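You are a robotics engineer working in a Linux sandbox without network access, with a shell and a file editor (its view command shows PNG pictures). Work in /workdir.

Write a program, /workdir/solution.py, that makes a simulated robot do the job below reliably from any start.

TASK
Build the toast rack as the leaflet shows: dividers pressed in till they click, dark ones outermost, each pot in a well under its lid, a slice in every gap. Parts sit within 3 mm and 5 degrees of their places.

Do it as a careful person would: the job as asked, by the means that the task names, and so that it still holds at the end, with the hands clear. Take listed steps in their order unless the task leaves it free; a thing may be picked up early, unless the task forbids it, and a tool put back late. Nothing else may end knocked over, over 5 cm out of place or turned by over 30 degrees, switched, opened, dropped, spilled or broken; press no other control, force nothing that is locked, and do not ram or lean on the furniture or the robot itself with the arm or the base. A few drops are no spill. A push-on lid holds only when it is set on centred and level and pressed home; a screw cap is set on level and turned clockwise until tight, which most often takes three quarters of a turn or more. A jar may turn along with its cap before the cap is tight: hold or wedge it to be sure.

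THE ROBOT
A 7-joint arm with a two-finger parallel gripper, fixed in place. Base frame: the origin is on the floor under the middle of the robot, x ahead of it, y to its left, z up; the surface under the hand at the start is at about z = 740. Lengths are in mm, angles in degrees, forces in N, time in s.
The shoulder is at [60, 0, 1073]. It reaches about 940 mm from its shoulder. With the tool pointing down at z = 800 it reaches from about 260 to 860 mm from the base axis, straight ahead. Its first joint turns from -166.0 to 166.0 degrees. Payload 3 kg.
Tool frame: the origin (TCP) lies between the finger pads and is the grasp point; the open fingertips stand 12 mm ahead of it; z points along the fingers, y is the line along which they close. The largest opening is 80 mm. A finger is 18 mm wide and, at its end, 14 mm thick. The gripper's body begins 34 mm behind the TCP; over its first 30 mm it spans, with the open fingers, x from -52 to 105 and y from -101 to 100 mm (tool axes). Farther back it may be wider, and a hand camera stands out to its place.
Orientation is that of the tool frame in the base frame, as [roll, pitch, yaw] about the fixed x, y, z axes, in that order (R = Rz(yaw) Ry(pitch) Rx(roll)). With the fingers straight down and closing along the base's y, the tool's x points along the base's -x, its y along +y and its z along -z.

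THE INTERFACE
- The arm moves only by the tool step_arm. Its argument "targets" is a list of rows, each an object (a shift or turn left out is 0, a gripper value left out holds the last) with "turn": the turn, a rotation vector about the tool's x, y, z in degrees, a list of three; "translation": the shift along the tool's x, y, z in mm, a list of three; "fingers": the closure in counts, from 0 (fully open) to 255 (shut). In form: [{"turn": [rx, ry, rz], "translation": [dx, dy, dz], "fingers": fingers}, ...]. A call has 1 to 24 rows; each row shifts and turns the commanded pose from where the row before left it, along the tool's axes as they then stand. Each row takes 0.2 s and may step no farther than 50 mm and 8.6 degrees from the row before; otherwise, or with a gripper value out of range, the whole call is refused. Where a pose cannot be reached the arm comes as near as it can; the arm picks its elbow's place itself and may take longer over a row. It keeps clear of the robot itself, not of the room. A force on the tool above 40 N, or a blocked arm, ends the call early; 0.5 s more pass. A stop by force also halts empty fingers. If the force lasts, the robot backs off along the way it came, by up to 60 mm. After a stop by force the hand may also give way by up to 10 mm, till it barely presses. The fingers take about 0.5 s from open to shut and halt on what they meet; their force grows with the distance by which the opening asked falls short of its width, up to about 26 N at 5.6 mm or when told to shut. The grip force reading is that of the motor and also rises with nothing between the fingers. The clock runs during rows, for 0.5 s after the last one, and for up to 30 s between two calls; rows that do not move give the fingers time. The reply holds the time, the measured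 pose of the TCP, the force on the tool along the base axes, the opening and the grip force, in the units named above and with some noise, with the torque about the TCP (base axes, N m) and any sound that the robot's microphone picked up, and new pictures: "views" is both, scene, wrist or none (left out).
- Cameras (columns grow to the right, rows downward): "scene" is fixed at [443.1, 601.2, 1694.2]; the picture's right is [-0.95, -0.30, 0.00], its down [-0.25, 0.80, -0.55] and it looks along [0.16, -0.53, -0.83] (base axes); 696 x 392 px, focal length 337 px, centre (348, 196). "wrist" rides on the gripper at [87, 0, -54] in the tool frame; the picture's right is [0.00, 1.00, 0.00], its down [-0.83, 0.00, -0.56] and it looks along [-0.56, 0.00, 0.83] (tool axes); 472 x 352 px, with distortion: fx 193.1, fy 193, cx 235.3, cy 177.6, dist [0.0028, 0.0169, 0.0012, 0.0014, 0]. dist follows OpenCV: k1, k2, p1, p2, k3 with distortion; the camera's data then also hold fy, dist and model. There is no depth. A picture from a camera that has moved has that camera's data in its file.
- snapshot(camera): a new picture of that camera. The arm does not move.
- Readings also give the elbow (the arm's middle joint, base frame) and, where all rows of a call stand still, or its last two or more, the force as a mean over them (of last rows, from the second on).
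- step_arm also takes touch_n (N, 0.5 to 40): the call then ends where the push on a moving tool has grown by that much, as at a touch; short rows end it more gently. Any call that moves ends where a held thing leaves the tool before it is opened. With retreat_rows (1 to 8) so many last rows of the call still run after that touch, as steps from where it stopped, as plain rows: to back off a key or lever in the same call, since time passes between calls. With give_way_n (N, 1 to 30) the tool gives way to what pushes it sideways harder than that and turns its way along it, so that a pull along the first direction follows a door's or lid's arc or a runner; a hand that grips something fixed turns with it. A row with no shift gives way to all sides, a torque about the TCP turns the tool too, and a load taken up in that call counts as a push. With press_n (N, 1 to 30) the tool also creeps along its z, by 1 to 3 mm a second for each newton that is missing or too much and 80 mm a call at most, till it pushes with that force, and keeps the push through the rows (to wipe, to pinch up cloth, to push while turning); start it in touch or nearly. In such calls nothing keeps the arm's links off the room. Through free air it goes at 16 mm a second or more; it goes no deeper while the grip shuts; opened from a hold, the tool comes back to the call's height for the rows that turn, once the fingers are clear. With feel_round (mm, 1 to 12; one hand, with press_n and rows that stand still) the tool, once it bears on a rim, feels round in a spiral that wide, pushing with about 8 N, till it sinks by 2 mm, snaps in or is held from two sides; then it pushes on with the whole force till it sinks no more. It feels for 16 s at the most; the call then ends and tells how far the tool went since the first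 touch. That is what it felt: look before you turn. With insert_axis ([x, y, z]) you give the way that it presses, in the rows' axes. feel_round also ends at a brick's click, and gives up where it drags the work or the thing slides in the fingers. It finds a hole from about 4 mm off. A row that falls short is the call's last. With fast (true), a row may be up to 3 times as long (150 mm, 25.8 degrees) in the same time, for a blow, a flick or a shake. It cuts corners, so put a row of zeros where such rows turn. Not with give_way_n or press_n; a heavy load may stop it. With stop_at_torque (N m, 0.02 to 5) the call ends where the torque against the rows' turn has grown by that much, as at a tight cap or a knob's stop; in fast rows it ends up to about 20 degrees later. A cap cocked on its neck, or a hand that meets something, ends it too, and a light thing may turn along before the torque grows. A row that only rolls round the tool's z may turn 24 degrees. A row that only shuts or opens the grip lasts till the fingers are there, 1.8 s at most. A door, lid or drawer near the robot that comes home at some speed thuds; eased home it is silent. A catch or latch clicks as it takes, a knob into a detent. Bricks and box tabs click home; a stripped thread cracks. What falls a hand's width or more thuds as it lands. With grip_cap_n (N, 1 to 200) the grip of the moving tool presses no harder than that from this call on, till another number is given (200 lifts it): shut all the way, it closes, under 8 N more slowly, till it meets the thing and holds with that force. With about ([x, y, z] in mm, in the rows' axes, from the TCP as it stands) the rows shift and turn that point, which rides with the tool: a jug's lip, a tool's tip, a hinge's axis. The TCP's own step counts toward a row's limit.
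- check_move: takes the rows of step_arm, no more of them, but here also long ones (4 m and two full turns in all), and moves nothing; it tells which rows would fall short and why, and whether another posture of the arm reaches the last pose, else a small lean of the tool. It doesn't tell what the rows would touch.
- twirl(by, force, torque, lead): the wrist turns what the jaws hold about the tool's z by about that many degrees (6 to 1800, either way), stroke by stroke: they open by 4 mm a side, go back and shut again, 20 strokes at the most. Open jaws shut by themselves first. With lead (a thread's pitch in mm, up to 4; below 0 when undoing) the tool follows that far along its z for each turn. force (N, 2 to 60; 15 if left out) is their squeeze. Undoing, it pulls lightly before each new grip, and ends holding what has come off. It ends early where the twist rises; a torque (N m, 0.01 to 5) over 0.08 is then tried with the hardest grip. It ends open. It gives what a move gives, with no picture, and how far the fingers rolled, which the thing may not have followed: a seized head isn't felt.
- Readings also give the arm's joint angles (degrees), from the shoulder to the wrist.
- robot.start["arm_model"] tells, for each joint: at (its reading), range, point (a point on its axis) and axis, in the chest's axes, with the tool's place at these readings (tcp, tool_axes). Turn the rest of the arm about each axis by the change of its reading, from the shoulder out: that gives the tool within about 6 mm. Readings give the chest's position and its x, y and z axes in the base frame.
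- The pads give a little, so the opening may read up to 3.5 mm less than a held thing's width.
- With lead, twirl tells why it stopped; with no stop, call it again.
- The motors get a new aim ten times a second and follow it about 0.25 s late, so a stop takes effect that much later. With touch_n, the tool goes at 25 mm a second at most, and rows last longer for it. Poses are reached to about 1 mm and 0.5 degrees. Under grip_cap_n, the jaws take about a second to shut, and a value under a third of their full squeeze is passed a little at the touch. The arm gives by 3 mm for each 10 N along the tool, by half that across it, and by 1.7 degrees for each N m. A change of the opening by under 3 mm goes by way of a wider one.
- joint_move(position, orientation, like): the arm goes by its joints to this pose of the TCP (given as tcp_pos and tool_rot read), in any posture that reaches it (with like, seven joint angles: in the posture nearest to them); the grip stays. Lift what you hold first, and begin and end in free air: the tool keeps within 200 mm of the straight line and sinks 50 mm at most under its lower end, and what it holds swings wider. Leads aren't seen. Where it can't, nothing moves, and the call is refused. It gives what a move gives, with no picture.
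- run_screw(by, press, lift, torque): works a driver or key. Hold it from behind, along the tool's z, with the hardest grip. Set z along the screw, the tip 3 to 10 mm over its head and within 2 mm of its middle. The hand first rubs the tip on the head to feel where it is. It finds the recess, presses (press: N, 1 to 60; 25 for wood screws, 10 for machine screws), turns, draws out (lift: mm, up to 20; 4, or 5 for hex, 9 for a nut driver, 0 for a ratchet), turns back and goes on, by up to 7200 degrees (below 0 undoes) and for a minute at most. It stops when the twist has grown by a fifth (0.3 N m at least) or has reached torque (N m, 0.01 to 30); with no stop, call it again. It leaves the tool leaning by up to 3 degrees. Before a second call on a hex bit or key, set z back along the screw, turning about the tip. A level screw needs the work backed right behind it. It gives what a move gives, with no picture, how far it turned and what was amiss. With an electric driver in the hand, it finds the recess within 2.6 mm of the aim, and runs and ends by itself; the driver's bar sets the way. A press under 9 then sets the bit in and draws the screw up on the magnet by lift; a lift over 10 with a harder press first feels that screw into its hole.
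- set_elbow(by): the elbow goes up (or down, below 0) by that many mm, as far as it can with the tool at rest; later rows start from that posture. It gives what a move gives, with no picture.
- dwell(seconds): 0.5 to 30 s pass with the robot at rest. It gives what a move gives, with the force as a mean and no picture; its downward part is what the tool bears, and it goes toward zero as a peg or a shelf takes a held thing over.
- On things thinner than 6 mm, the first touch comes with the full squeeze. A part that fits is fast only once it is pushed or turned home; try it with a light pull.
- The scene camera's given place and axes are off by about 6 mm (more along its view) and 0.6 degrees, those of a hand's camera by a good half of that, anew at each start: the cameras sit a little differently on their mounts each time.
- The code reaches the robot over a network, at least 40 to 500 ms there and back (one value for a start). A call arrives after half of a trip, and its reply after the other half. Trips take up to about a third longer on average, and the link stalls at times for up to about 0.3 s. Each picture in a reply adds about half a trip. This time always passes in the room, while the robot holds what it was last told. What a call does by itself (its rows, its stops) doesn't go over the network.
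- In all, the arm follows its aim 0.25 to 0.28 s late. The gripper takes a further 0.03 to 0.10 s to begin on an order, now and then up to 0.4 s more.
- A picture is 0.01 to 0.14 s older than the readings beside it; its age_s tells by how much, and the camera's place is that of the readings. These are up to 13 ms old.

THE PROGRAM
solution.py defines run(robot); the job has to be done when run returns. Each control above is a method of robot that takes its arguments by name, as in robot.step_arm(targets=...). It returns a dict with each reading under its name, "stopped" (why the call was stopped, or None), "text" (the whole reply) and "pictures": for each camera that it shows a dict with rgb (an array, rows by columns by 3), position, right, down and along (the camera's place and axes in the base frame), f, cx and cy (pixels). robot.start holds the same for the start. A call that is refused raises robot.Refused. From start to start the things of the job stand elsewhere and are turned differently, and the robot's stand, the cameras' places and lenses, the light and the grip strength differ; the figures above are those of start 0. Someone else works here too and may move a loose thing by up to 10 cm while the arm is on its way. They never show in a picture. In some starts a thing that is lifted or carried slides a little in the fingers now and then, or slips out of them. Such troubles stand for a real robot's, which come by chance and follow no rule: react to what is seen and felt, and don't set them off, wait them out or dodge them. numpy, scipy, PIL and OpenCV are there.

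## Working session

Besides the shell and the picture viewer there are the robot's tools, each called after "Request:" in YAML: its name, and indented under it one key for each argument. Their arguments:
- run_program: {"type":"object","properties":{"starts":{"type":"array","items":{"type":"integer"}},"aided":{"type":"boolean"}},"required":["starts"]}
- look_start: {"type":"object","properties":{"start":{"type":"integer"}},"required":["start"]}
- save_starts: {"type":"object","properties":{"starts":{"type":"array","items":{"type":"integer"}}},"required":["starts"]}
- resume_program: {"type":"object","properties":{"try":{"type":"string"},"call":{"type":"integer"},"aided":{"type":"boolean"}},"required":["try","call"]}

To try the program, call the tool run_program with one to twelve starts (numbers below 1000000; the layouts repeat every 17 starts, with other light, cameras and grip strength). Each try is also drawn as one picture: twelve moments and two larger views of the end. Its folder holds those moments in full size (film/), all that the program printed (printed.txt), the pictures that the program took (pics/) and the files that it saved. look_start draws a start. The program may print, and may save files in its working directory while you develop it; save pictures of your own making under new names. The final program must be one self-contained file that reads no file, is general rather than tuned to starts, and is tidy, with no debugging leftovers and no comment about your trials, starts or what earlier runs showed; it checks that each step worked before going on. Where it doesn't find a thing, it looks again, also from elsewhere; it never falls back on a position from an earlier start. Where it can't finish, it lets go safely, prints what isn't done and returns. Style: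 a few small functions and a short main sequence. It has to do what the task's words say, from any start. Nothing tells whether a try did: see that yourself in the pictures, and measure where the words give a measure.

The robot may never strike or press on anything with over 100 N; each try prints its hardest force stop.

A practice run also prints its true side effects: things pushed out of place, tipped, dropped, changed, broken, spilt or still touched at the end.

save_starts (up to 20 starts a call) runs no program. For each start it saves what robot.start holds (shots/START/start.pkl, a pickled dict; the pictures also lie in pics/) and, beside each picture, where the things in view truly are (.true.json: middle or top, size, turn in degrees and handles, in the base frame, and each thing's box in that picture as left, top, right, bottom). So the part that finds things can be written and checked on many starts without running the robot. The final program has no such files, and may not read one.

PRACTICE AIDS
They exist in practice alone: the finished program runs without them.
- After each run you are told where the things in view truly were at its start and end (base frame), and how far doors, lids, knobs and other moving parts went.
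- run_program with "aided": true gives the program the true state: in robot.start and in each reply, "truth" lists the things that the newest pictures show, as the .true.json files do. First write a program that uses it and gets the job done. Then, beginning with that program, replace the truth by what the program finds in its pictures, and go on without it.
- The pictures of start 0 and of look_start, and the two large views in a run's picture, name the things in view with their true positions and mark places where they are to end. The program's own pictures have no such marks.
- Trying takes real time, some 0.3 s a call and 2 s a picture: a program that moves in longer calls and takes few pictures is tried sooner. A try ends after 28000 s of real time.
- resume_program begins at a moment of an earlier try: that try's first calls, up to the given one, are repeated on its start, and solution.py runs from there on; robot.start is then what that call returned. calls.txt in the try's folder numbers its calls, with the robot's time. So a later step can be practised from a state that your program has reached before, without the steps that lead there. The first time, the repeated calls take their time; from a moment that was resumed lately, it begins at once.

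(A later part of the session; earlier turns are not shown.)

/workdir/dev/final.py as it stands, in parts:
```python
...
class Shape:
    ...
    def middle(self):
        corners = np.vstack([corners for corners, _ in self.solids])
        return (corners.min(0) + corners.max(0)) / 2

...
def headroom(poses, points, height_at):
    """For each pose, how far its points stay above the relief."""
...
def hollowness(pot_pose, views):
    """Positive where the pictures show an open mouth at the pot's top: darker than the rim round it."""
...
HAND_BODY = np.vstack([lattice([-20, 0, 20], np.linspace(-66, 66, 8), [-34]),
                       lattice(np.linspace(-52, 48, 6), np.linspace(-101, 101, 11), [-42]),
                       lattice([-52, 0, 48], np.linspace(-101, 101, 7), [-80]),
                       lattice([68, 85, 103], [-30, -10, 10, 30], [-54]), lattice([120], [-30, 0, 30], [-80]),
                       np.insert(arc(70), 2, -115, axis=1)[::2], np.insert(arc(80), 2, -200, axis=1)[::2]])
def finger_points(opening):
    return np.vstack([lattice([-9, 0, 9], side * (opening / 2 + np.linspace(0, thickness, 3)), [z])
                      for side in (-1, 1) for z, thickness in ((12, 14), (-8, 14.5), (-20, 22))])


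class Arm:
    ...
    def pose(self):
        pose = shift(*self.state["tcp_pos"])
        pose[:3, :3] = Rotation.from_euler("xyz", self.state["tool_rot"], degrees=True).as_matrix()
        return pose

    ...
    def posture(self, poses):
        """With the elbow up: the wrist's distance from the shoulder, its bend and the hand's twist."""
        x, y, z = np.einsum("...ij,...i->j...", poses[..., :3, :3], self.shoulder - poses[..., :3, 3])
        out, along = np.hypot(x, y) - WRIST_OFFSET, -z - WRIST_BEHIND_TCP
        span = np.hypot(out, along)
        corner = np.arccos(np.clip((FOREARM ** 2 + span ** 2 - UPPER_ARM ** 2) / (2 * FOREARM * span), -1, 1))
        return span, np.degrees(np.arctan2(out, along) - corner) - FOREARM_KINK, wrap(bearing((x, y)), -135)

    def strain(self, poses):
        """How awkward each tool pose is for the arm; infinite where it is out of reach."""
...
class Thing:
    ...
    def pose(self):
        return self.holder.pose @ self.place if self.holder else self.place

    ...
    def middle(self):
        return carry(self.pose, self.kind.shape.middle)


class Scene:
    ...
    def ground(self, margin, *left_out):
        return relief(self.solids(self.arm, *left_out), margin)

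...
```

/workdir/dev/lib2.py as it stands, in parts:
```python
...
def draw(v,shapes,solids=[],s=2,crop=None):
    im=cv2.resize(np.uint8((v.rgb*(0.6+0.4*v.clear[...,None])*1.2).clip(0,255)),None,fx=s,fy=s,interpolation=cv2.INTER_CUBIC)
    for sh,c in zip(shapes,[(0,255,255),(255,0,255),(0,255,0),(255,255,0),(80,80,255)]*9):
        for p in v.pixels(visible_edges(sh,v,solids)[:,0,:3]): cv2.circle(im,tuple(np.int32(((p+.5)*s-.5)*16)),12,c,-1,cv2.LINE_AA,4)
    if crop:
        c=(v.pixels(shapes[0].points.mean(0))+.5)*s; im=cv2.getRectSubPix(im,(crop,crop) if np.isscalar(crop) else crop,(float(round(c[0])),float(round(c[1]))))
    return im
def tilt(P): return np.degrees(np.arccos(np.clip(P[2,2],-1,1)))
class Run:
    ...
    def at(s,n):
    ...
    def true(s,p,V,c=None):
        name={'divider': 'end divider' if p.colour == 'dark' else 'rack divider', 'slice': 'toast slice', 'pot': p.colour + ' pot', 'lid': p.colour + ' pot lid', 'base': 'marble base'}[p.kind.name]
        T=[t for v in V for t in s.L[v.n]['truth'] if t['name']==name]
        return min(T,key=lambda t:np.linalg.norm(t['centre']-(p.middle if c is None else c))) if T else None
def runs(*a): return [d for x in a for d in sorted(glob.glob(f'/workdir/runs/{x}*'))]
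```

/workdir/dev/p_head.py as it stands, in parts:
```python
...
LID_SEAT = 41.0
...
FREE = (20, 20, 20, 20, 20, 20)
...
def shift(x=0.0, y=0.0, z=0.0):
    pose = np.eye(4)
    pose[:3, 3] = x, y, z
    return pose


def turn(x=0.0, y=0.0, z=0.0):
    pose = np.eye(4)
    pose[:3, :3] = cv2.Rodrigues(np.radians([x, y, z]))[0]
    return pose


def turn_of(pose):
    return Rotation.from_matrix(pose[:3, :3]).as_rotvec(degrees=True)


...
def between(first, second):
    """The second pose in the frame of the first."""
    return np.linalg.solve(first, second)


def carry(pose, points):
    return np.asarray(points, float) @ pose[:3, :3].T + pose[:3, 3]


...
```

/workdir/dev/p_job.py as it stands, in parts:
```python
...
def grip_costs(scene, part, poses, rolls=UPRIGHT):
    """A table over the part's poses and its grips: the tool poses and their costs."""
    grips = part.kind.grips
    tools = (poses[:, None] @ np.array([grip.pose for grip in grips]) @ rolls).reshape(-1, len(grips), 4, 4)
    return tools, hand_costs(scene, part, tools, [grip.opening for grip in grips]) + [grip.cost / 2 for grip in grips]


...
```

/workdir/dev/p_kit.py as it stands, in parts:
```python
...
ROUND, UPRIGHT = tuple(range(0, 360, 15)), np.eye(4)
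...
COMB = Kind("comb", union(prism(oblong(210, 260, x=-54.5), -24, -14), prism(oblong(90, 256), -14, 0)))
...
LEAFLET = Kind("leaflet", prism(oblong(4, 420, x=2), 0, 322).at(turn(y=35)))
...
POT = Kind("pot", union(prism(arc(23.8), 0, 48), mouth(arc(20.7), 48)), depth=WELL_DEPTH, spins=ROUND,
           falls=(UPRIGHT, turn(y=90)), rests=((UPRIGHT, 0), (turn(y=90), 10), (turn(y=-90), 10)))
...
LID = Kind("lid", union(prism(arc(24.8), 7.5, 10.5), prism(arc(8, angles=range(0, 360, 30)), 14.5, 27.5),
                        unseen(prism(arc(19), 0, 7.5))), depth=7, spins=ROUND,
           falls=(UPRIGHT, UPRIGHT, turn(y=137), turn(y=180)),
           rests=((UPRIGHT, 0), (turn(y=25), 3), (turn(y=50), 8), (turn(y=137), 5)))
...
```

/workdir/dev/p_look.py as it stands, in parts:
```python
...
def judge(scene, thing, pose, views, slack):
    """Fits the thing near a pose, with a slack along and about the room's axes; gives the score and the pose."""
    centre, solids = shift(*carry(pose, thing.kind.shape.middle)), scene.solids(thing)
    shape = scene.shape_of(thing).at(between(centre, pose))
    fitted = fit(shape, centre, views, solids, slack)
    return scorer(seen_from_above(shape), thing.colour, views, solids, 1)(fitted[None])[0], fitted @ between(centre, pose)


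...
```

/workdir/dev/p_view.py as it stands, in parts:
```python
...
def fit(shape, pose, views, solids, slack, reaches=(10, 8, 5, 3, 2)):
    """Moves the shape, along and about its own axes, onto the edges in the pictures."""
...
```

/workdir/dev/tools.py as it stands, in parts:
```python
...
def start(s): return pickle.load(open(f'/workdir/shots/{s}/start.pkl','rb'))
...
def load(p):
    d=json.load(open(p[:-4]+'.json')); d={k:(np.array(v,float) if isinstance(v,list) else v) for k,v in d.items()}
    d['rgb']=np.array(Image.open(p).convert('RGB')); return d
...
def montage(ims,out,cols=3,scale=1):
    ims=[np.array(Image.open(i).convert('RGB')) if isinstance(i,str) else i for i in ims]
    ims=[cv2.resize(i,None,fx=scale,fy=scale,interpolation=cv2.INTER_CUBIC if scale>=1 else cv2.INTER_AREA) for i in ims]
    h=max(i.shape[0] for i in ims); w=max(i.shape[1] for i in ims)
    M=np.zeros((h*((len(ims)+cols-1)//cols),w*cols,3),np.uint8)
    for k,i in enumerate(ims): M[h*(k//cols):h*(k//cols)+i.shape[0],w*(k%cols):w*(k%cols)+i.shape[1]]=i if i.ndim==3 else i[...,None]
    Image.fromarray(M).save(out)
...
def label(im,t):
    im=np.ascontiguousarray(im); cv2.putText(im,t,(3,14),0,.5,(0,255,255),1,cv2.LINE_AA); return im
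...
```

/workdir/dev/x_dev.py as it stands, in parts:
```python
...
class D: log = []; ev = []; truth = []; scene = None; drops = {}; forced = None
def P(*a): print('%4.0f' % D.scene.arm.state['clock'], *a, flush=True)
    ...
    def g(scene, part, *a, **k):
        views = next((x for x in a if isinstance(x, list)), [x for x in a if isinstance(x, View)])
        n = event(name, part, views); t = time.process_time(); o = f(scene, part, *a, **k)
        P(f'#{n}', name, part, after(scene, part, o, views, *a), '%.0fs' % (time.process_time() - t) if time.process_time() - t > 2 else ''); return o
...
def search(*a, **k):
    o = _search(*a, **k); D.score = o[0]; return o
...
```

```bash
cd /workdir/dev; cat > u2.py <<'E'
from lib2 import *
ims=[]
for d in runs('013','014'):
    r=Run(d)
    for n,e in enumerate(r.E):
        if e['tag']!='check_hold' or e['part'] not in (7,8,9,10): continue
        sc,p,V=r.at(n); tool=sc.arm.pose; t=r.true(p,V); o=f'{r.name[-6:]} #{n:3} {str(p):9} tt {t and t["tilt"]}'
        S=[]
        for slack in ((3,.3,5,.3,2,.3),(.3,.3,5,.3,8,.3),(0,0,5,0,8,0)):
            F=fit(p.kind.shape.at(p.place),tool,V,[],slack); seen=F@p.place; D=between(tool,F)
            o+=f" | bot {(between(tool,seen)-p.place)[[0,2],3].round(1)} th {turn_of(D)[1]:5.1f}"
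            S.append(p.kind.shape.at(seen))
        if t: o+=f" true {(tool[:3,:3].T@(t['centre']-p.middle)).round(1)}"
        print(o)
        if p.kind is POT: ims.append(label(draw(V[0],[S[2]],s=2,crop=(330,330)),f'{r.name[-1]} {n}'))
montage(ims[:12],'../pics/b.png',4,1)
E
python3 u2.py
```

```text
start2 # 73 jam pot   tt 0 | bot [ 1.  -2.4] th  -1.6 | bot [-2.  -1.1] th  -2.6 | bot [-2.1 -1.1] th  -2.6 true [-0.7  0.3  0.1]
start2 # 84 honey pot tt 0 | bot [-1.  -0.1] th   0.2 | bot [ 0.6 -0.9] th   0.8 | bot [ 0.7 -0.9] th   0.9 true [-1.3  0.1 -0.4]
start2 # 95 jam lid   tt 0 | bot [ 2.6 -2.5] th   0.5 | bot [ 2.8 -0.3] th   5.7 | bot [ 3.  -0.4] th   6.2 true [-0.7  0.  -0.5]
start2 #106 honey lid tt 0 | bot [0.5 0.2] th   0.1 | bot [-2.2  0.7] th  -4.7 | bot [-2.5  0.7] th  -5.3 true [-1.2 -0.  -0.1]
start3 #141 jam pot   tt 0 | bot [ 2.3 -1.6] th   0.7 | bot [-0.3 -0.4] th  -0.4 | bot [-0.3 -0.5] th  -0.4 true [ 1.4  0.4 -0.7]
start3 #150 jam pot   tt 13 | bot [-5.1  0.3] th  -6.7 | bot [-7.   0.8] th  -8.7 | bot [-7.1  0.8] th  -8.8 true [-4.3 -0.6  2.3]
start3 #163 honey pot tt 0 | bot [-1.8  0.4] th  -1.0 | bot [-0.7 -0.3] th  -0.8 | bot [-0.9 -0.5] th  -1.2 true [ 0.6 -0.4 -0.2]
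start3 #174 jam lid   tt 0 | bot [0.8 3.3] th   0.5 | bot [0.9 4. ] th   1.9 | bot [0.1 4.6] th   0.5 true [ 0.7 -0.5  4.8]
start3 #190 honey lid tt 0 | bot [ 0.7 -0.2] th  -0.2 | bot [ 0.8 -0.1] th   1.7 | bot [-0.9  0.4] th  -1.9 true [0.1 0.1 0.4]
start4 # 82 jam pot   tt 10 | bot [-1.  1.] th   3.0 | bot [ 3.9 -1.3] th   5.0 | bot [ 3.1 -1. ] th   4.0 true [ 3.8 -0.9 -0.3]
start4 # 96 jam pot   tt 1 | bot [ 1.  -2.5] th  -0.7 | bot [-0.7 -1.6] th  -1.0 | bot [-0.9 -1.5] th  -1.2 true [ 0.6 -0.1  0.3]
start4 #112 honey pot tt 0 | bot [-0.3 -0.5] th  -0.7 | bot [-0.5 -0.4] th  -0.7 | bot [-0.5 -0.4] th  -0.7 true [ 0.3 -0.1 -0.2]
start4 #128 jam lid   tt 16 | bot [-1.4  1.9] th  -0.6 | bot [-4.3  2.1] th  -8.9 | bot [-3.7  1.8] th  -7.6 true [-2.9  0.8  2.7]
start4 #141 honey lid tt 0 | bot [ 0.1 -0.5] th   0.2 | bot [ 0.1 -0.5] th   0.2 | bot [ 0.5 -0.5] th   1.0 true [-0.7  0.5 -0.6]
start5 #137 jam pot   tt 0 | bot [ 0.1 -0.4] th  -0.8 | bot [-0.8  0.1] th  -1.1 | bot [-0.9  0.1] th  -1.2 true [-0.1  0.1  0.4]
start5 #156 honey pot tt 90 | bot [-1.3  1.6] th  -0.1 | bot [-1.6  2. ] th  -4.2 | bot [-1.7  2.1] th  -4.3 true [0.3 0.2 0.3]
start5 #161 honey pot tt 2 | bot [-0.9 -1.4] th  -0.3 | bot [-2.6 -6.8] th  -7.5 | bot [-3.6 -9.6] th -11.0 true [-0.2  0.5 -0.2]
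start5 #167 honey pot tt 0 | bot [-2.8  1.2] th  -1.4 | bot [-0.4  0.2] th  -0.5 | bot [-0.5  0.2] th  -0.6 true [ 0.8 -0.3  0.1]
start5 #180 honey pot tt 1 | bot [-1.   0.7] th  -0.2 | bot [0.1 0.2] th   0.2 | bot [0.1 0.2] th   0.1 true [ 0.9 -0.5  0.9]
start5 #208 honey lid tt 1 | bot [ 0.1 -1.2] th   0.3 | bot [-0.2 -1.2] th  -0.4 | bot [-0.1 -1.2] th  -0.3 true [-1.3 -0.  -0.5]
start6 #119 jam pot   tt 1 | bot [-0.9  0.5] th  -0.1 | bot [ 0.  -0.1] th   0.1 | bot [ 0.  -0.1] th   0.0 true [-0.3 -0.5 -0.3]
start6 #200 jam lid   tt 0 | bot [-1.5  2.3] th   0.1 | bot [-0.7 -1. ] th  -1.5 | bot [-3.1 -1.9] th  -6.6 true [-171.9  136.    77.4]
start6 #216 honey lid tt 4 | bot [0.4 0.6] th  -1.0 | bot [0.1 2. ] th   0.3 | bot [0.5 2.1] th   1.0 true [ 0.2 -0.  -0.3]
```

View /workdir/pics/b.png

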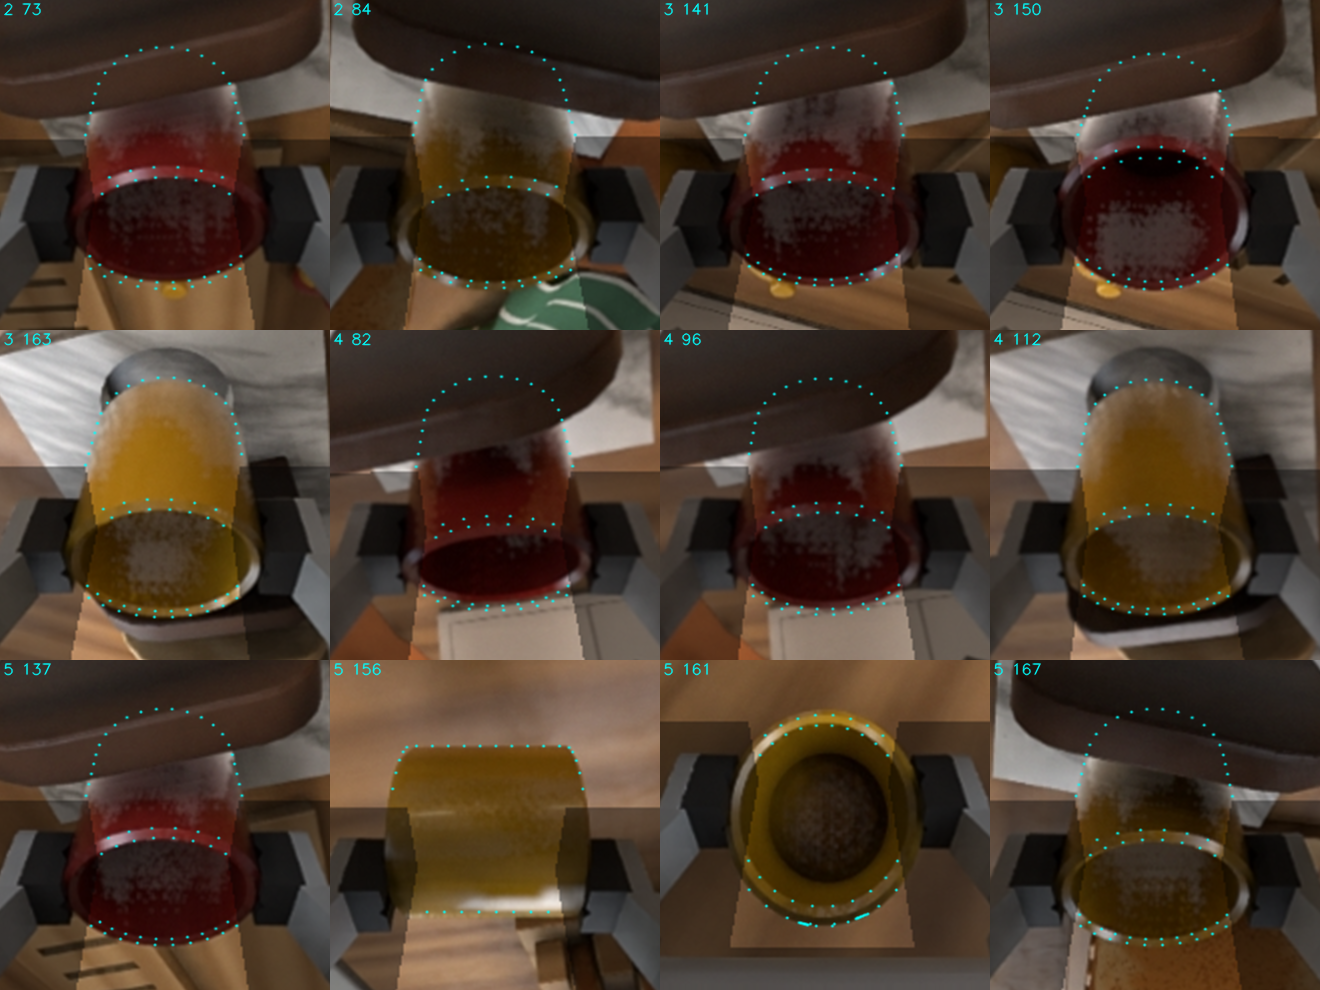

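```bash
cd /workdir/dev; sed -i 's/for slack in ((3,.3,5,.3,2,.3),(.3,.3,5,.3,8,.3),(0,0,5,0,8,0)):/for slack in ((.3,.3,5,.3,.5,.3),(.3,.3,5,.3,2,.3),(.3,.3,5,.3,8,.3)):/; s/tool,V,\[\],slack/tool,V,sc.solids(p),slack/' u2.py; python3 u2.py | sed 's/  */ /g'; cat > u3.py <<'E'
from lib2 import *
r=Run('014_start6'); sc,p,V=r.at(127); print(p.pose.round(2), sc.leaflet.pose.round(2), sc.comb.pose[:3,3], sc.arm.shoulder)
spins=np.array([turn(z=z) for z in ROUND]); G=POT.grips
tools=(p.pose@spins)[:,None]@np.array([g.pose for g in G])
a=sc.arm.strain(tools); b=sc.arm.strain(shift(z=55)@tools)
print(np.isfinite(a).sum(),np.isfinite(a+b).sum())
ok=np.isfinite(a+b)
for i,j in zip(*np.nonzero(ok)):
    T=tools[i,j]; 
    if G[j].cost in(0,) : print(G[j].pose[:3,3],round(np.degrees(np.arccos(-T[2,2]))),np.round(sc.arm.posture(T)),headroom(T[None],HAND_BODY,sc.ground(7.5,p)).round(),headroom(T[None],HAND_BODY,sc.ground(7.5,p,sc.leaflet)).round(),headroom(T[None],finger_points(68),sc.ground(-1.5,p)).round())
sc,p,V=r.at(124)
montage([draw(v,[POT.shape.at(p.pose),LEAFLET.shape.at(sc.leaflet.pose),COMB.shape.at(sc.comb.pose)],s=1) for v in V],'../pics/b.png',3,1)
E
python3 u3.py | head -70
```

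```text
start2 # 73 jam pot tt 0 | bot [-0. 0.] th -0.0 | bot [-1.8 -1.1] th -2.4 | bot [-2. -1.1] th -2.6 true [-0.7 0.3 0.1]
start2 # 84 honey pot tt 0 | bot [ 0.2 -0.8] th 0.3 | bot [ 0.6 -0.9] th 0.7 | bot [ 0.6 -0.9] th 0.8 true [-1.3 0.1 -0.4]
start2 # 95 jam lid tt 0 | bot [0. 0.6] th -0.0 | bot [0.1 0.5] th 0.0 | bot [ 2.8 -0.3] th 5.7 true [-0.7 0. -0.5]
start2 #106 honey lid tt 0 | bot [0. 0.6] th 0.0 | bot [-0. 0.6] th -0.1 | bot [-2.2 0.7] th -4.7 true [-1.2 -0. -0.1]
start3 #141 jam pot tt 0 | bot [-0.1 -0.4] th -0.1 | bot [-0.3 -0.4] th -0.4 | bot [-0.4 -0.4] th -0.5 true [ 1.4 0.4 -0.7]
start3 #150 jam pot tt 13 | bot [-0. -1.4] th -0.0 | bot [-4.5 0.3] th -5.8 | bot [-7. 0.7] th -8.7 true [-4.3 -0.6 2.3]
start3 #163 honey pot tt 0 | bot [-0.2 -0.3] th -0.2 | bot [-0.6 -0.3] th -0.7 | bot [-0.7 -0.3] th -0.8 true [ 0.6 -0.4 -0.2]
start3 #174 jam lid tt 0 | bot [0. 4.1] th -0.0 | bot [0.2 4. ] th 0.4 | bot [0.9 4. ] th 1.9 true [ 0.7 -0.5 4.8]
start3 #190 honey lid tt 0 | bot [0. 0.5] th -0.0 | bot [-0.1 0.2] th -0.2 | bot [ 0.8 -0.1] th 1.7 true [0.1 0.1 0.4]
start4 # 82 jam pot tt 10 | bot [0.1 0.5] th 0.1 | bot [ 2.3 -1.1] th 3.0 | bot [ 3.7 -1.3] th 4.8 true [ 3.8 -0.9 -0.3]
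start4 # 96 jam pot tt 1 | bot [-0.1 -1.3] th -0.1 | bot [-0.9 -1.7] th -1.2 | bot [-1.1 -1.7] th -1.4 true [ 0.6 -0.1 0.3]
start4 #112 honey pot tt 0 | bot [-0.1 -0.4] th -0.2 | bot [-0.5 -0.4] th -0.7 | bot [-0.5 -0.4] th -0.7 true [ 0.3 -0.1 -0.2]
start4 #128 jam lid tt 16 | bot [-0. 2.3] th 0.0 | bot [-0.2 1.2] th -0.5 | bot [-4.3 2.1] th -8.9 true [-2.9 0.8 2.7]
start4 #141 honey lid tt 0 | bot [-0. -0.4] th 0.0 | bot [ 0. -0.4] th 0.0 | bot [ 0.1 -0.5] th 0.2 true [-0.7 0.5 -0.6]
start5 #137 jam pot tt 0 | bot [-0.2 0.1] th -0.4 | bot [-0.7 0.1] th -0.9 | bot [-0.8 0.1] th -1.0 true [-0.1 0.1 0.4]
start5 #156 honey pot tt 90 | bot [-0.1 -0.1] th -0.1 | bot [-0.7 0.8] th -1.5 | bot [-1.6 2. ] th -4.2 true [0.3 0.2 0.3]
start5 #161 honey pot tt 2 | bot [-0.1 -1.6] th -0.0 | bot [-0.4 -2. ] th -0.6 | bot [-2.6 -6.8] th -7.5 true [-0.2 0.5 -0.2]
start5 #167 honey pot tt 0 | bot [-0.1 0.2] th -0.2 | bot [-0.4 0.2] th -0.5 | bot [-0.4 0.2] th -0.5 true [ 0.8 -0.3 0.1]
start5 #180 honey pot tt 1 | bot [0.1 0.2] th 0.1 | bot [0.2 0.2] th 0.3 | bot [0.3 0.2] th 0.3 true [ 0.9 -0.5 0.9]
start5 #208 honey lid tt 1 | bot [-0. -1.2] th -0.0 | bot [ 0.1 -1.2] th 0.2 | bot [-0.2 -1.2] th -0.4 true [-1.3 -0. -0.5]
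start6 #119 jam pot tt 1 | bot [ 0. -0.1] th 0.1 | bot [ 0.2 -0.1] th 0.3 | bot [ 0.2 -0.1] th 0.3 true [-0.3 -0.5 -0.3]
start6 #200 jam lid tt 0 | bot [-0. -0.9] th -0.0 | bot [-0. -0.9] th -0.1 | bot [-0.7 -1. ] th -1.5 true [-171.9 136. 77.4]
start6 #216 honey lid tt 4 | bot [0. 1.9] th 0.0 | bot [0. 1.9] th 0.1 | bot [0.1 2. ] th 0.3 true [ 0.2 -0. -0.3]
[[ -0.17  -0.99  -0.   858.77]
 [  0.99  -0.17  -0.   293.71]
 [  0.    -0.     1.   740.  ]
 [  0.     0.     0.     1.  ]] [[  1.    -0.04   0.   931.58]
 [  0.04   1.     0.    69.46]
 [  0.     0.     1.   740.  ]
 [  0.     0.     0.     1.  ]] [765.46743159 269.36261165 764.        ] [  60.     0.  1073.1]
809 746
[ 0.  0. 45.] 40 [695.  26. 119.] [20.] [20.] [30.]
[ 0.  0. 45.] 50 [687.  19. 110.] [8.] [8.] [30.]
[ 0.  0. 45.] 60 [684.  15.  98.] [-3.] [-3.] [31.]
[ 0.  0. 45.] 70 [684.  14.  85.] [-13.] [-13.] [32.]
[ 0.  0. 45.] 80 [686.  17.  73.] [-26.] [-26.] [34.]
[ 0.  0. 45.] 80 [ 686.   17. -107.] [-83.] [-83.] [34.]
[ 0.  0. 45.] 70 [684.  14. -95.] [-64.] [-64.] [32.]
[ 0.  0. 45.] 60 [684.  15. -82.] [-43.] [-43.] [31.]
[ 0.  0. 45.] 50 [687.  19. -70.] [-23.] [-23.] [30.]
[ 0.  0. 45.] 40 [695.  26. -61.] [-4.] [-4.] [30.]
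[ 0.  0. 45.] 30 [695.  26. 145.] [31.] [31.] [30.]
[ 0.  0. 45.] 40 [683.  13. 138.] [20.] [20.] [30.]
[ 0.  0. 45.] 50 [676.   3. 127.] [8.] [8.] [30.]
[ 0.  0. 45.] 60 [674.  -4. 110.] [-3.] [-3.] [31.]
[ 0.  0. 45.] 70 [674.  -7.  89.] [-13.] [-13.] [32.]
[ 0.  0. 45.] 80 [674.  -4.  68.] [-26.] [-26.] [34.]
[ 0.  0. 45.] 70 [674.  -7. -91.] [-64.] [-64.] [32.]
[ 0.  0. 45.] 60 [674.  -4. -70.] [-43.] [-43.] [31.]
[ 0.  0. 45.] 50 [676.   3. -53.] [-23.] [-23.] [30.]
[ 0.  0. 45.] 40 [683.  13. -42.] [-4.] [-4.] [30.]
[ 0.  0. 45.] 30 [695.  26. -35.] [16.] [16.] [30.]
[ 0.  0. 45.] 30 [690.  21. 165.] [31.] [31.] [30.]
[ 0.  0. 45.] 40 [678.   6. 161.] [20.] [20.] [30.]
[ 0.  0. 45.] 50 [674.  -8. 154.] [8.] [8.] [30.]
[ 0.  0. 45.] 60 [677. -18. 138.] [-3.] [-3.] [31.]
[ 0.  0. 45.] 60 [677. -18. -42.] [-43.] [-43.] [31.]
[ 0.  0. 45.] 50 [674.  -8. -26.] [-23.] [-23.] [30.]
[ 0.  0. 45.] 40 [678.   6. -19.] [-4.] [-4.] [30.]
[ 0.  0. 45.] 30 [690.  21. -15.] [16.] [16.] [30.]
[ 0.  0. 45.] 30 [689.  20. 187.] [31.] [31.] [30.]
[ 0.  0. 45.] 40 [677.   4. 188.] [20.] [20.] [30.]
[ 0.  0. 45.] 50 [674. -10. 192.] [8.] [8.] [30.]
[ 0.  0. 45.] 60 [679. -21.  22.] [-43.] [-43.] [31.]
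[ 0.  0. 45.] 50 [674. -10.  12.] [-23.] [-23.] [30.]
[ 0.  0. 45.] 40 [677.   4.   8.] [-4.] [-4.] [30.]
[ 0.  0. 45.] 30 [689.  20.   7.] [16.] [16.] [30.]
[ 0.  0. 45.] 70 [674. -13. -91.] [-13.] [-13.] [19.]
[ 0.  0. 45.] 80 [674. -11. -63.] [-26.] [-26.] [16.]
[ 0.  0. 45.] 80 [674. -11. 117.] [-83.] [-83.] [16.]
[ 0.  0. 45.] 70 [674. -13.  89.] [-64.] [-64.] [19.]
[ 0.  0. 45.] 60 [674. -10.  62.] [-43.] [-43.] [23.]
[ 0.  0. 45.] 50 [674.  -2.  44.] [-23.] [-23.] [27.]
[ 0.  0. 45.] 40 [680.  10.  34.] [-4.] [-4.] [30.]
[ 0.  0. 45.] 30 [692.  24.  27.] [16.] [16.] [30.]
[ 0.  0. 45.] 60 [ 678.    7. -102.] [-3.] [-3.] [23.]
[ 0.  0. 45.] 70 [678.   6. -86.] [-13.] [-13.] [19.]
[ 0.  0. 45.] 80 [680.   9. -71.] [-26.] [-26.] [16.]
[ 0.  0. 45.] 80 [680.   9. 109.] [-83.] [-83.] [16.]
[ 0.  0. 45.] 70 [678.   6.  94.] [-64.] [-64.] [19.]
[ 0.  0. 45.] 60 [678.   7.  78.] [-43.] [-43.] [23.]
[ 0.  0. 45.] 50 [682.  12.  65.] [-23.] [-23.] [27.]
[ 0.  0. 45.] 40 [689.  20.  54.] [-4.] [-4.] [30.]
[ 0.  0. 45.] 30 [701.  32.  46.] [16.] [16.] [30.]
[ 0.  0. 45.] 50 [ 700.   31. -102.] [8.] [8.] [19.]
[ 0.  0. 45.] 60 [697.  29. -92.] [-3.] [-3.] [17.]
[ 0.  0. 45.] 70 [698.  29. -83.] [-13.] [-13.] [15.]
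[ 0.  0. 45.] 80 [703.  33. -74.] [-26.] [-26.] [14.]
[ 0.  0. 45.] 80 [703.  33. 106.] [-83.] [-83.] [14.]
[ 0.  0. 45.] 70 [698.  29.  97.] [-64.] [-64.] [15.]
[ 0.  0. 45.] 60 [697.  29.  88.] [-43.] [-43.] [17.]
[ 0.  0. 45.] 50 [700.  31.  78.] [-23.] [-23.] [19.]
[ 0.  0. 45.] 40 [706.  36.  70.] [-4.] [-4.] [20.]
```

View /workdir/pics/b.png

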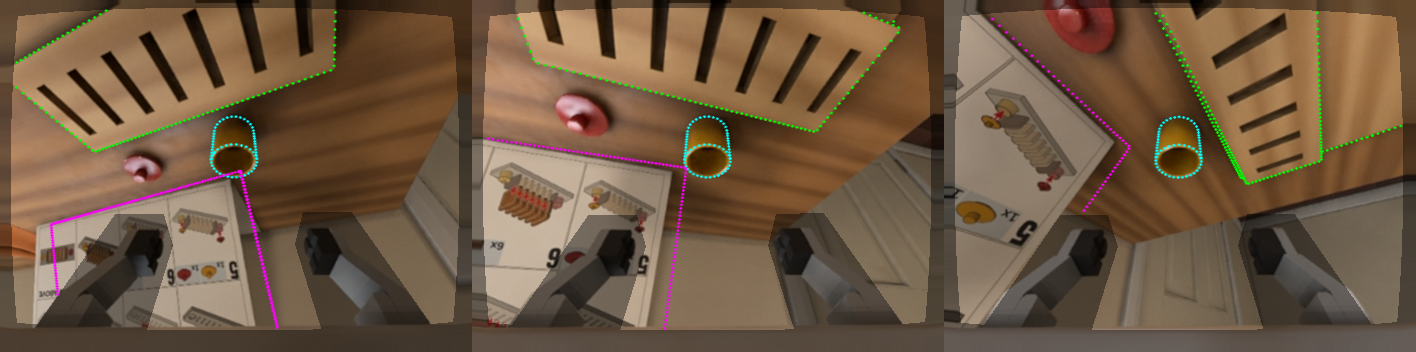

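```bash
cd /workdir/dev; cat > u3.py <<'E'
from lib2 import *
r=Run('014_start6'); sc,p,V=r.at(127)
spins=np.array([turn(z=z) for z in ROUND]); G=POT.grips
tools=(p.pose@spins)[:,None]@np.array([g.pose for g in G])
ok=np.isfinite(sc.arm.strain(tools)+sc.arm.strain(shift(z=55)@tools)); T=tools[ok]
print((headroom(T,HAND_BODY,sc.ground(7.5,p))>2.5).sum())
t,c=grip_costs(sc,p,p.pose@spins); print(np.isfinite(c).sum(), np.isnan(c).sum())
print([(G[j].pose[:3,3].tolist(),round(np.degrees(np.arccos(-G[j].pose[2,2]))),c[:,j].min().round()) for j in np.nonzero(np.isfinite(c.min(0)))[0]][:8])
s=grip_costs(sc,p,sc.base.pose@p.seat@spins)[1]; print(np.isfinite(s).sum(), (sc.base.pose@p.seat)[:3,3])
T=(sc.base.pose@p.seat@spins)@G[[i for i,g in enumerate(G) if g.pose[2,2]<-.999][0]].pose
print(sc.arm.strain(T).round(),headroom(T,HAND_BODY,sc.ground(7.5,p)).round(),headroom(T,finger_points(68),sc.ground(-1.5,p)).round())
for q in sc.parts: print(q,q.holder,q.middle.round())
E
python3 u3.py | head -40
```

```text
176
176 0
[([0.0, 0.0, 45.0], 30, np.float64(4.0)), ([0.0, 0.0, 45.0], 30, np.float64(8.0)), ([0.0, 0.0, 45.0], 40, np.float64(8.0)), ([0.0, 0.0, 45.0], 50, np.float64(10.0)), ([0.0, 0.0, 45.0], 30, np.float64(4.0)), ([0.0, 0.0, 45.0], 30, np.float64(8.0)), ([0.0, 0.0, 45.0], 40, np.float64(8.0)), ([0.0, 0.0, 45.0], 50, np.float64(10.0))]
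0 [403.10299965 -55.6371988  752.        ]
[inf inf inf inf inf inf inf inf inf inf inf inf inf inf inf inf inf inf inf inf inf inf inf inf] [ 4.  4.  4.  4.  4.  5. 12. 12.  4.  4.  4.  4.  4.  4.  4.  4.  4.  5. 12. 12.  4.  4.  4.  4.] [-42. -42. -42. -42.  19.  19.  19.  19.  19. -37. -42. -42. -42. -42. -42. -42.  19.  19.  19.  19.  19. -37. -42. -42.]
light divider white base [479. -35. 791.]
light divider white base [514. -26. 791.]
light divider white base [549. -16. 791.]
light divider white base [584.  -7. 791.]
light divider white base [618.   2. 791.]
dark divider white base [445. -44. 791.]
dark divider white base [653.  12. 791.]
jam pot white base [695.  23. 776.]
honey pot None [859. 294. 764.]
jam lid None [866. 159. 754.]
honey lid None [575. 153. 754.]
toast slice toast board [ 647. -335.  804.]
toast slice toast board [ 643. -370.  804.]
toast slice toast board [ 639. -406.  804.]
toast slice toast board [ 634. -442.  804.]
toast slice toast board [ 630. -478.  804.]
toast slice toast board [ 625. -513.  804.]
```

```bash
cd /workdir/dev; cat > u4.py <<'E'
from lib2 import *
import re
S=pickle.load(open(sorted(glob.glob('/workdir/shots/*/start.pkl'))[0],'rb')); print(S['arm_model']['range'])
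r=Run('014_start6'); sc,p,V=r.at(127); a=sc.arm
rows=[]
for f in glob.glob('/workdir/runs/*/trace.txt'):
    for l in open(f):
        m=re.search(r'\[([-\d.]+), ([-\d.]+), ([-\d.]+)\] \[([-\d.]+), ([-\d.]+), ([-\d.]+)\] F.* J (\[.*\])',l)
        if m:
            v=[float(x) for x in m.groups()[:6]]; P=shift(*v[:3]); P[:3,:3]=Rotation.from_euler('xyz',v[3:],degrees=True).as_matrix()
            s=a.posture(P)
            if s[0]<275: rows.append((round(s[0]),round(s[1]),round(s[2]),f.split('/')[3],v,eval(m[7]),'reach' in l,'stopped' in l))
rows.sort(); print(len(rows))
last=None
for x in rows:
    k=(x[0]//6,x[3])
    if k!=last: print(*x)
    last=k
# near wells over all layouts
import json
for d in sorted(glob.glob('/workdir/shots/*'),key=lambda d:int(d.split('/')[-1]))[:17]:
    T=json.load(open(glob.glob(d+'/pics/*scene*.true.json')[0])); T=T if isinstance(T,list) else T.get('things',T)
    b=[t for t in T if t['name']=='marble base']
    if b: b=b[0]; c=np.array(b.get('centre') or b.get('middle')); u=np.array([np.cos(np.radians(b['yaw'])),np.sin(np.radians(b['yaw'])),0]); print(d.split('/')[-1],c,b['yaw'],sorted(round(np.hypot(*(c+s*151*u-[60,0,0])[:2])) for s in(-1,1)),end=' ; ')
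E
python3 u4.py | cut -c1-1500 | head -50
```

```text
[[-164.0, 164.0], [-99.0, 99.0], [-164.0, 164.0], [6.0, 174.0], [-164.0, 164.0], [-33.0, 179.0], [-209.0, 119.0]]
51
216 -3 35 010_start8 [364.9, -113.5, 822.2, 179.9, 10.1, -170.0] [-101.6, 6.3, 69.4, 172.4, -25.2, -2.3, -17.5] False False
227 18 -49 010_start13 [393.9, -52.6, 890.9, -179.8, 10.0, 126.4] [-3.2, -16.3, -8.0, 170.4, -26.8, 20.5, 67.3] False False
229 8 -50 010_start13 [394.3, -52.1, 848.1, -179.9, 9.9, 126.3] [-10.8, -5.0, -3.3, 168.9, -38.6, 10.8, 77.3] False False
237 -1 -51 010_start13 [394.4, -52.2, 811.8, -179.8, 10.0, 126.4] [-12.2, 5.4, -6.3, 163.9, -63.2, 5.9, 97.9] False False
240 -3 -52 010_start13 [395.3, -52.3, 802.0, -179.9, 10.0, 126.3] [-11.1, 8.3, -8.1, 162.0, -69.7, 4.9, 104.0] False False
241 13 2 010_start16 [321.2, -195.9, 829.8, 179.8, 0.0, 145.3] [-29.6, -2.2, -7.5, 169.0, -0.5, 13.2, -1.9] False False
245 13 0 007_start9 [436.5, -66.4, 924.1, -180.0, 15.2, 170.3] [30.5, -22.5, -51.2, 165.2, -47.2, 20.0, 32.4] False False
249 22 -5 010_start13 [393.6, -52.3, 866.5, 179.9, 0.1, 165.8] [-1.5, -9.7, -8.4, 167.6, -3.6, 21.9, 7.8] False False
252 13 0 007_start3 [423.4, -138.9, 922.9, 179.8, 15.1, 159.0] [-16.0, -15.4, -6.2, 167.1, -5.0, 13.1, 3.4] False False
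252 14 -6 010_start13 [393.2, -52.6, 831.4, -179.6, 0.0, 165.8] [-0.7, -1.3, -8.6, 167.1, -2.3, 14.2, 7.1] False False
258 -32 -9 007_start10 [470.5, 78.4, 837.4, -174.5, 31.1, -168.6] [33.0, 16.5, -16.6, 165.9, 8.2, -32.3, 0.3] True False
262 24 0 010_start8 [358.9, -181.7, 876.0, -180.0, 0.0, 149.1] [-99.4, -32.2, 79.7, 161.1, 55.2, 39.6, -38.4] False False
267 22 33 009_start2 [379.6, -154.7, 862.8, -180.0, 0.0, -172.5] [-48.7, -6.6, 24.8, 164.3, 7.4, 21.9, -38.5] False False
270 33 -68 014_start6 [403.3, -61.0, 903.7, 180.0, -4.8, 99.4] [-22.5, -15.2, 12.8, 163.6, 14.3, 33.7, 58.3] False False
271 5 55 010_start10 [407.2, -151.6, 829.5, -175.3, 5.5, -149.2] [111.5, -28.1, -124.5, 137.7, 127.5, -27.8, -180.8] False False
271 33 -67 014_start6 [403.5, -61.4, 905.8, -179.9, -4.9, 100.5] [-10.9, -15.2, -0.2, 163.5, 8.0, 33.8, 61.6] False False
273 39 52 010_start14 [381.0, -141.5, 941.5, 179.9, 0.1, -152.1] [-10.2, -22.6, -15.3, 163.1, -9.0, 39.1, -45.3] False False
274 -18 125 010_start10 [467.9, 76.5, 819.7, -159.7, -7.4, -49.6] [148.7, -19.3, -133.6, 161.1, 32.2, -19.2, -153.6] False False
274 34 -64 014_start6 [404.5, -61.5, 905.9, -179.7, -4.7, 103.9] [-13.8, -14.9, 3.1, 163.1, 8.8, 34.3, 57.9] False False
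0 [606. -27. 753.] -95.0 [562, 573] ; 1 [ 504. -259.  753.] 18.0 [429, 625] ; 2 [584. -28. 753.] -81.0 [515, 576] ; 3 [ 488. -163.  753.] -133.0 [425, 534] ; 4 [ 590. -184.  753.] -179.0 [422, 705] ; 5 [594. -40. 753.] -95.0 [555, 558] ; 6 [549. -16. 753.] -165.0 [348, 635] ; 7 [ 541. -225.  753.] -100.0 [513, 589] ; 8 [ 516. -218.  753.] 9.0 [391, 636] ; 9 [503. -77. 753.] -140.0 [371, 559] ; 10 [ 598. -233.  753.] 179.0 [450, 728] ; 11 [681. -44. 753.] -1.0 [472, 773] ; 12 [543. -27. 753.] 99.0 [475, 536] ; 13 [ 484. -175.  753.] -54.0 [339, 593] ; 14 [ 517. -171.  753.] 118.0 [388, 609] ; 15 [ 503. -245.  753.] 87.0 [461, 588] ; 16 [ 327. -439.  753.] 64.0 [451, 609] ; 
```

```bash
cd /workdir/dev; cat > u5.py <<'E'
from lib2 import *
for d in runs('013','014'):
    r=Run(d)
    for n,e in enumerate(r.E):
        if e['tag'] not in('examine','judge') or e['part'] not in (7,8,9,10) or (e['tag']=='judge' and len(e['views'])>1): continue
        sc,p,V=r.at(n); i=(e['part']-7)%2; pot,lid=sc.pots[i],sc.lids[i]
        tp,tl=r.true(pot,V,np.zeros(3)),r.true(lid,V,np.zeros(3))
        if not tp or tp['tilt']>3: continue
        P=shift(*tp['centre'])@shift(z=-24)
        if np.linalg.norm(V[0].eye-tp['centre'])>300: continue
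        on=bool(tl) and np.linalg.norm(np.subtract(tl['centre'],tp['centre'])[:2])<6
        pot.place,pot.holder=P,None
        s,F=judge(sc,lid,P@shift(z=LID_SEAT),V,FREE)
        print(r.name[-6:],n,e['tag'],len(V),pot.colour,'LID' if on else '   ',tp['centre'][2],'holl %.2f'%hollowness(P,V),'score %.2f'%s,(carry(between(P@shift(z=LID_SEAT),F),LID.shape.middle)-LID.shape.middle).round(1),round(tilt(F)))
E
python3 u5.py | sort -k3,3 -k6,6
```

```text
start2 67 examine 3 jam     764.0 holl 0.58 score 0.61 [ 2.5  1.7 -5.9] 20
start2 78 examine 3 honey     764.0 holl 0.40 score 0.48 [ 3.2  1.1 -6.5] 25
start3 11 examine 3 honey     764.0 holl 0.62 score 0.41 [ 0.3 -4.1 -7.5] 16
start3 130 examine 3 jam     764.0 holl 0.73 score 0.53 [ 4.4  1.6 -2. ] 23
start3 136 examine 3 jam     764.0 holl 0.69 score 0.52 [ 3.2  3.8 -9.5] 22
start3 157 examine 3 honey     764.0 holl 0.58 score 0.36 [ 2.7 -0.9 -3.8] 19
start4 101 examine 3 honey     764.0 holl 0.49 score 0.48 [ 3.4 -0.9 -4.1] 22
start4 107 examine 3 honey     764.0 holl 0.50 score 0.49 [ 1.7  0.8 -5.7] 20
start5 11 examine 3 honey     764.0 holl 0.40 score 0.63 [ 1.4  0.9 -4.5] 16
start5 131 examine 3 jam     764.0 holl 0.52 score 0.57 [ 4.5  0.3 -5.3] 22
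start5 142 examine 3 honey     764.0 holl 0.46 score 0.62 [ 1.4  1.1 -4.1] 15
start5 146 examine 3 honey     764.0 holl 0.42 score 0.59 [ 1.7  1.2 -4.8] 17
start5 15 examine 3 honey     764.0 holl 0.40 score 0.61 [ 1.6  0.8 -4.2] 15
start5 162 examine 3 honey     764.0 holl 0.59 score 0.49 [ 3.3 -2.8 -4.5] 23
start5 19 examine 3 honey     764.0 holl 0.45 score 0.63 [ 1.3  0.7 -4.3] 14
start6 114 examine 3 jam     764.0 holl 0.49 score 0.62 [ 3.3  1.6 -2.6] 25
start6 124 examine 3 honey     764.0 holl 0.35 score 0.51 [ 3.2  0.2 -4. ] 15
start6 129 examine 3 honey     764.0 holl 0.37 score 0.52 [ 1.4 -0.3 -1.8] 16
start6 134 examine 3 honey     764.0 holl 0.34 score 0.59 [ 1.5  0.4 -2.2] 14
start6 139 examine 3 honey     764.0 holl 0.33 score 0.54 [ 2.2  0.4 -3.6] 15
start6 144 examine 3 honey     764.0 holl 0.31 score 0.55 [ 2.   0.2 -2.7] 15
start6 149 examine 3 honey     764.0 holl 0.34 score 0.54 [ 2.7  0.3 -4.2] 17
start6 154 examine 3 honey     764.0 holl 0.33 score 0.53 [ 1.9 -0.  -3. ] 16
start6 159 examine 3 honey     764.0 holl 0.34 score 0.52 [ 1.1 -0.1 -2.1] 16
start6 164 examine 3 honey     764.0 holl 0.37 score 0.53 [ 2.1 -0.  -2.8] 15
start6 169 examine 3 honey     764.0 holl 0.36 score 0.49 [ 1.2 -0.2 -2.8] 16
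start6 174 examine 3 honey     764.0 holl 0.37 score 0.51 [ 1.3  0.1 -2.3] 15
start6 179 examine 3 honey     764.0 holl 0.38 score 0.49 [ 1.9  0.  -3.2] 17
start6 184 examine 3 honey     764.0 holl 0.32 score 0.52 [ 2.5 -0.2 -3.5] 17
start6 189 examine 3 honey     764.0 holl 0.36 score 0.56 [ 1.8  0.1 -1.8] 13
start4 76 examine 3 jam     774.0 holl 0.64 score 0.61 [ 4.3  2.5 -6.3] 16
start3 154 examine 3 jam     776.0 holl 0.52 score 0.70 [ 1.7 -0.2 -2.8] 18
start4 123 examine 3 jam     776.0 holl 0.43 score 0.74 [ 2.4  0.1 -2.3] 10
start5 202 examine 3 honey     776.0 holl 0.41 score 0.42 [-2.8 -2.3 -6.9] 12
start6 194 examine 3 jam     776.0 holl 0.73 score 0.43 [-1.6  2.2 -1.5] 5
start4 132 examine 3 jam LID 776.0 holl -0.20 score 1.07 [-0.3 -1.  -0.5] 0
start5 191 examine 3 jam LID 776.0 holl -0.21 score 1.07 [ 0.6  0.7 -1. ] 1
start2 71 judge 1 jam     764.0 holl 0.48 score 0.00 [ 10.4  11.4 -12.8] 8
start2 82 judge 1 honey     764.0 holl 0.23 score 0.42 [ 2.9  1.6 -4.9] 12
start3 134 judge 1 jam     764.0 holl 0.42 score 0.26 [ 7.1  4.  -8.4] 5
start3 161 judge 1 honey     764.0 holl 0.58 score 0.22 [ 4.  -2.3 -6.9] 18
start4 105 judge 1 honey     764.0 holl 0.36 score 0.54 [ 3.2 -2.6 -4.1] 6
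start5 135 judge 1 jam     764.0 holl 0.29 score 0.19 [ 8.6  4.8 -9.1] 10
start5 150 judge 1 honey     764.0 holl 0.18 score 0.62 [ 2.2  1.9 -6. ] 4
start4 80 judge 1 jam     774.0 holl 0.38 score 0.37 [ 9.2  5.1 -9.3] 5
start2 76 judge 1 jam     776.0 holl 0.01 score 0.63 [-1.   3.6 -4.4] 8
start2 87 judge 1 honey     776.0 holl 0.29 score 0.13 [-0.6 -1.3 -0.3] 11
start2 93 judge 1 jam     776.0 holl 0.00 score 0.00 [0. 0. 0.] 0
start3 166 judge 1 honey     776.0 holl 0.30 score -0.13 [  9.4   6.8 -10.9] 2
start4 115 judge 1 honey     776.0 holl 0.21 score 0.51 [ 7.6 -0.9 -6.8] 6
start4 99 judge 1 jam     776.0 holl 0.07 score 0.65 [ 4.2 -0.7 -9.1] 5
start5 140 judge 1 jam     776.0 holl -0.00 score 0.48 [ 1.7  4.1 -6.1] 14
start5 183 judge 1 honey     776.0 holl 0.05 score 0.30 [ 0.2 -4.6 -2.9] 8
start5 189 judge 1 jam     776.0 holl 0.00 score 0.00 [0. 0. 0.] 0
start5 206 judge 1 honey     776.0 holl 0.00 score 0.03 [ 1.7  1.8 -1.9] 11
start6 122 judge 1 jam     776.0 holl 0.12 score 0.67 [ 3.2 -0.3 -8.5] 4
start6 198 judge 1 jam     776.0 holl 0.00 score 0.00 [0. 0. 0.] 0
start6 203 judge 1 jam     776.0 holl 0.36 score 0.78 [ 2.7 -0.5 -6.9] 1
start2 109 judge 1 honey LID 776.0 holl -0.15 score 0.73 [-0.6 -1.4 -1.5] 1
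start2 98 judge 1 jam LID 776.0 holl -0.18 score 1.10 [ 0.4  0.6 -0.3] 1
start3 177 judge 1 jam LID 776.0 holl -0.18 score 0.98 [ 0.2  0.6 -0.4] 1
start3 193 judge 1 honey LID 776.0 holl -0.17 score 0.86 [ 1.1  2.2 -0.3] 1
start4 144 judge 1 honey LID 776.0 holl -0.34 score 0.65 [ 2.7 -1.6 -0.3] 3
start5 211 judge 1 honey LID 776.0 holl -0.14 score 0.74 [ 2.5 -3.6 -2.4] 0
```

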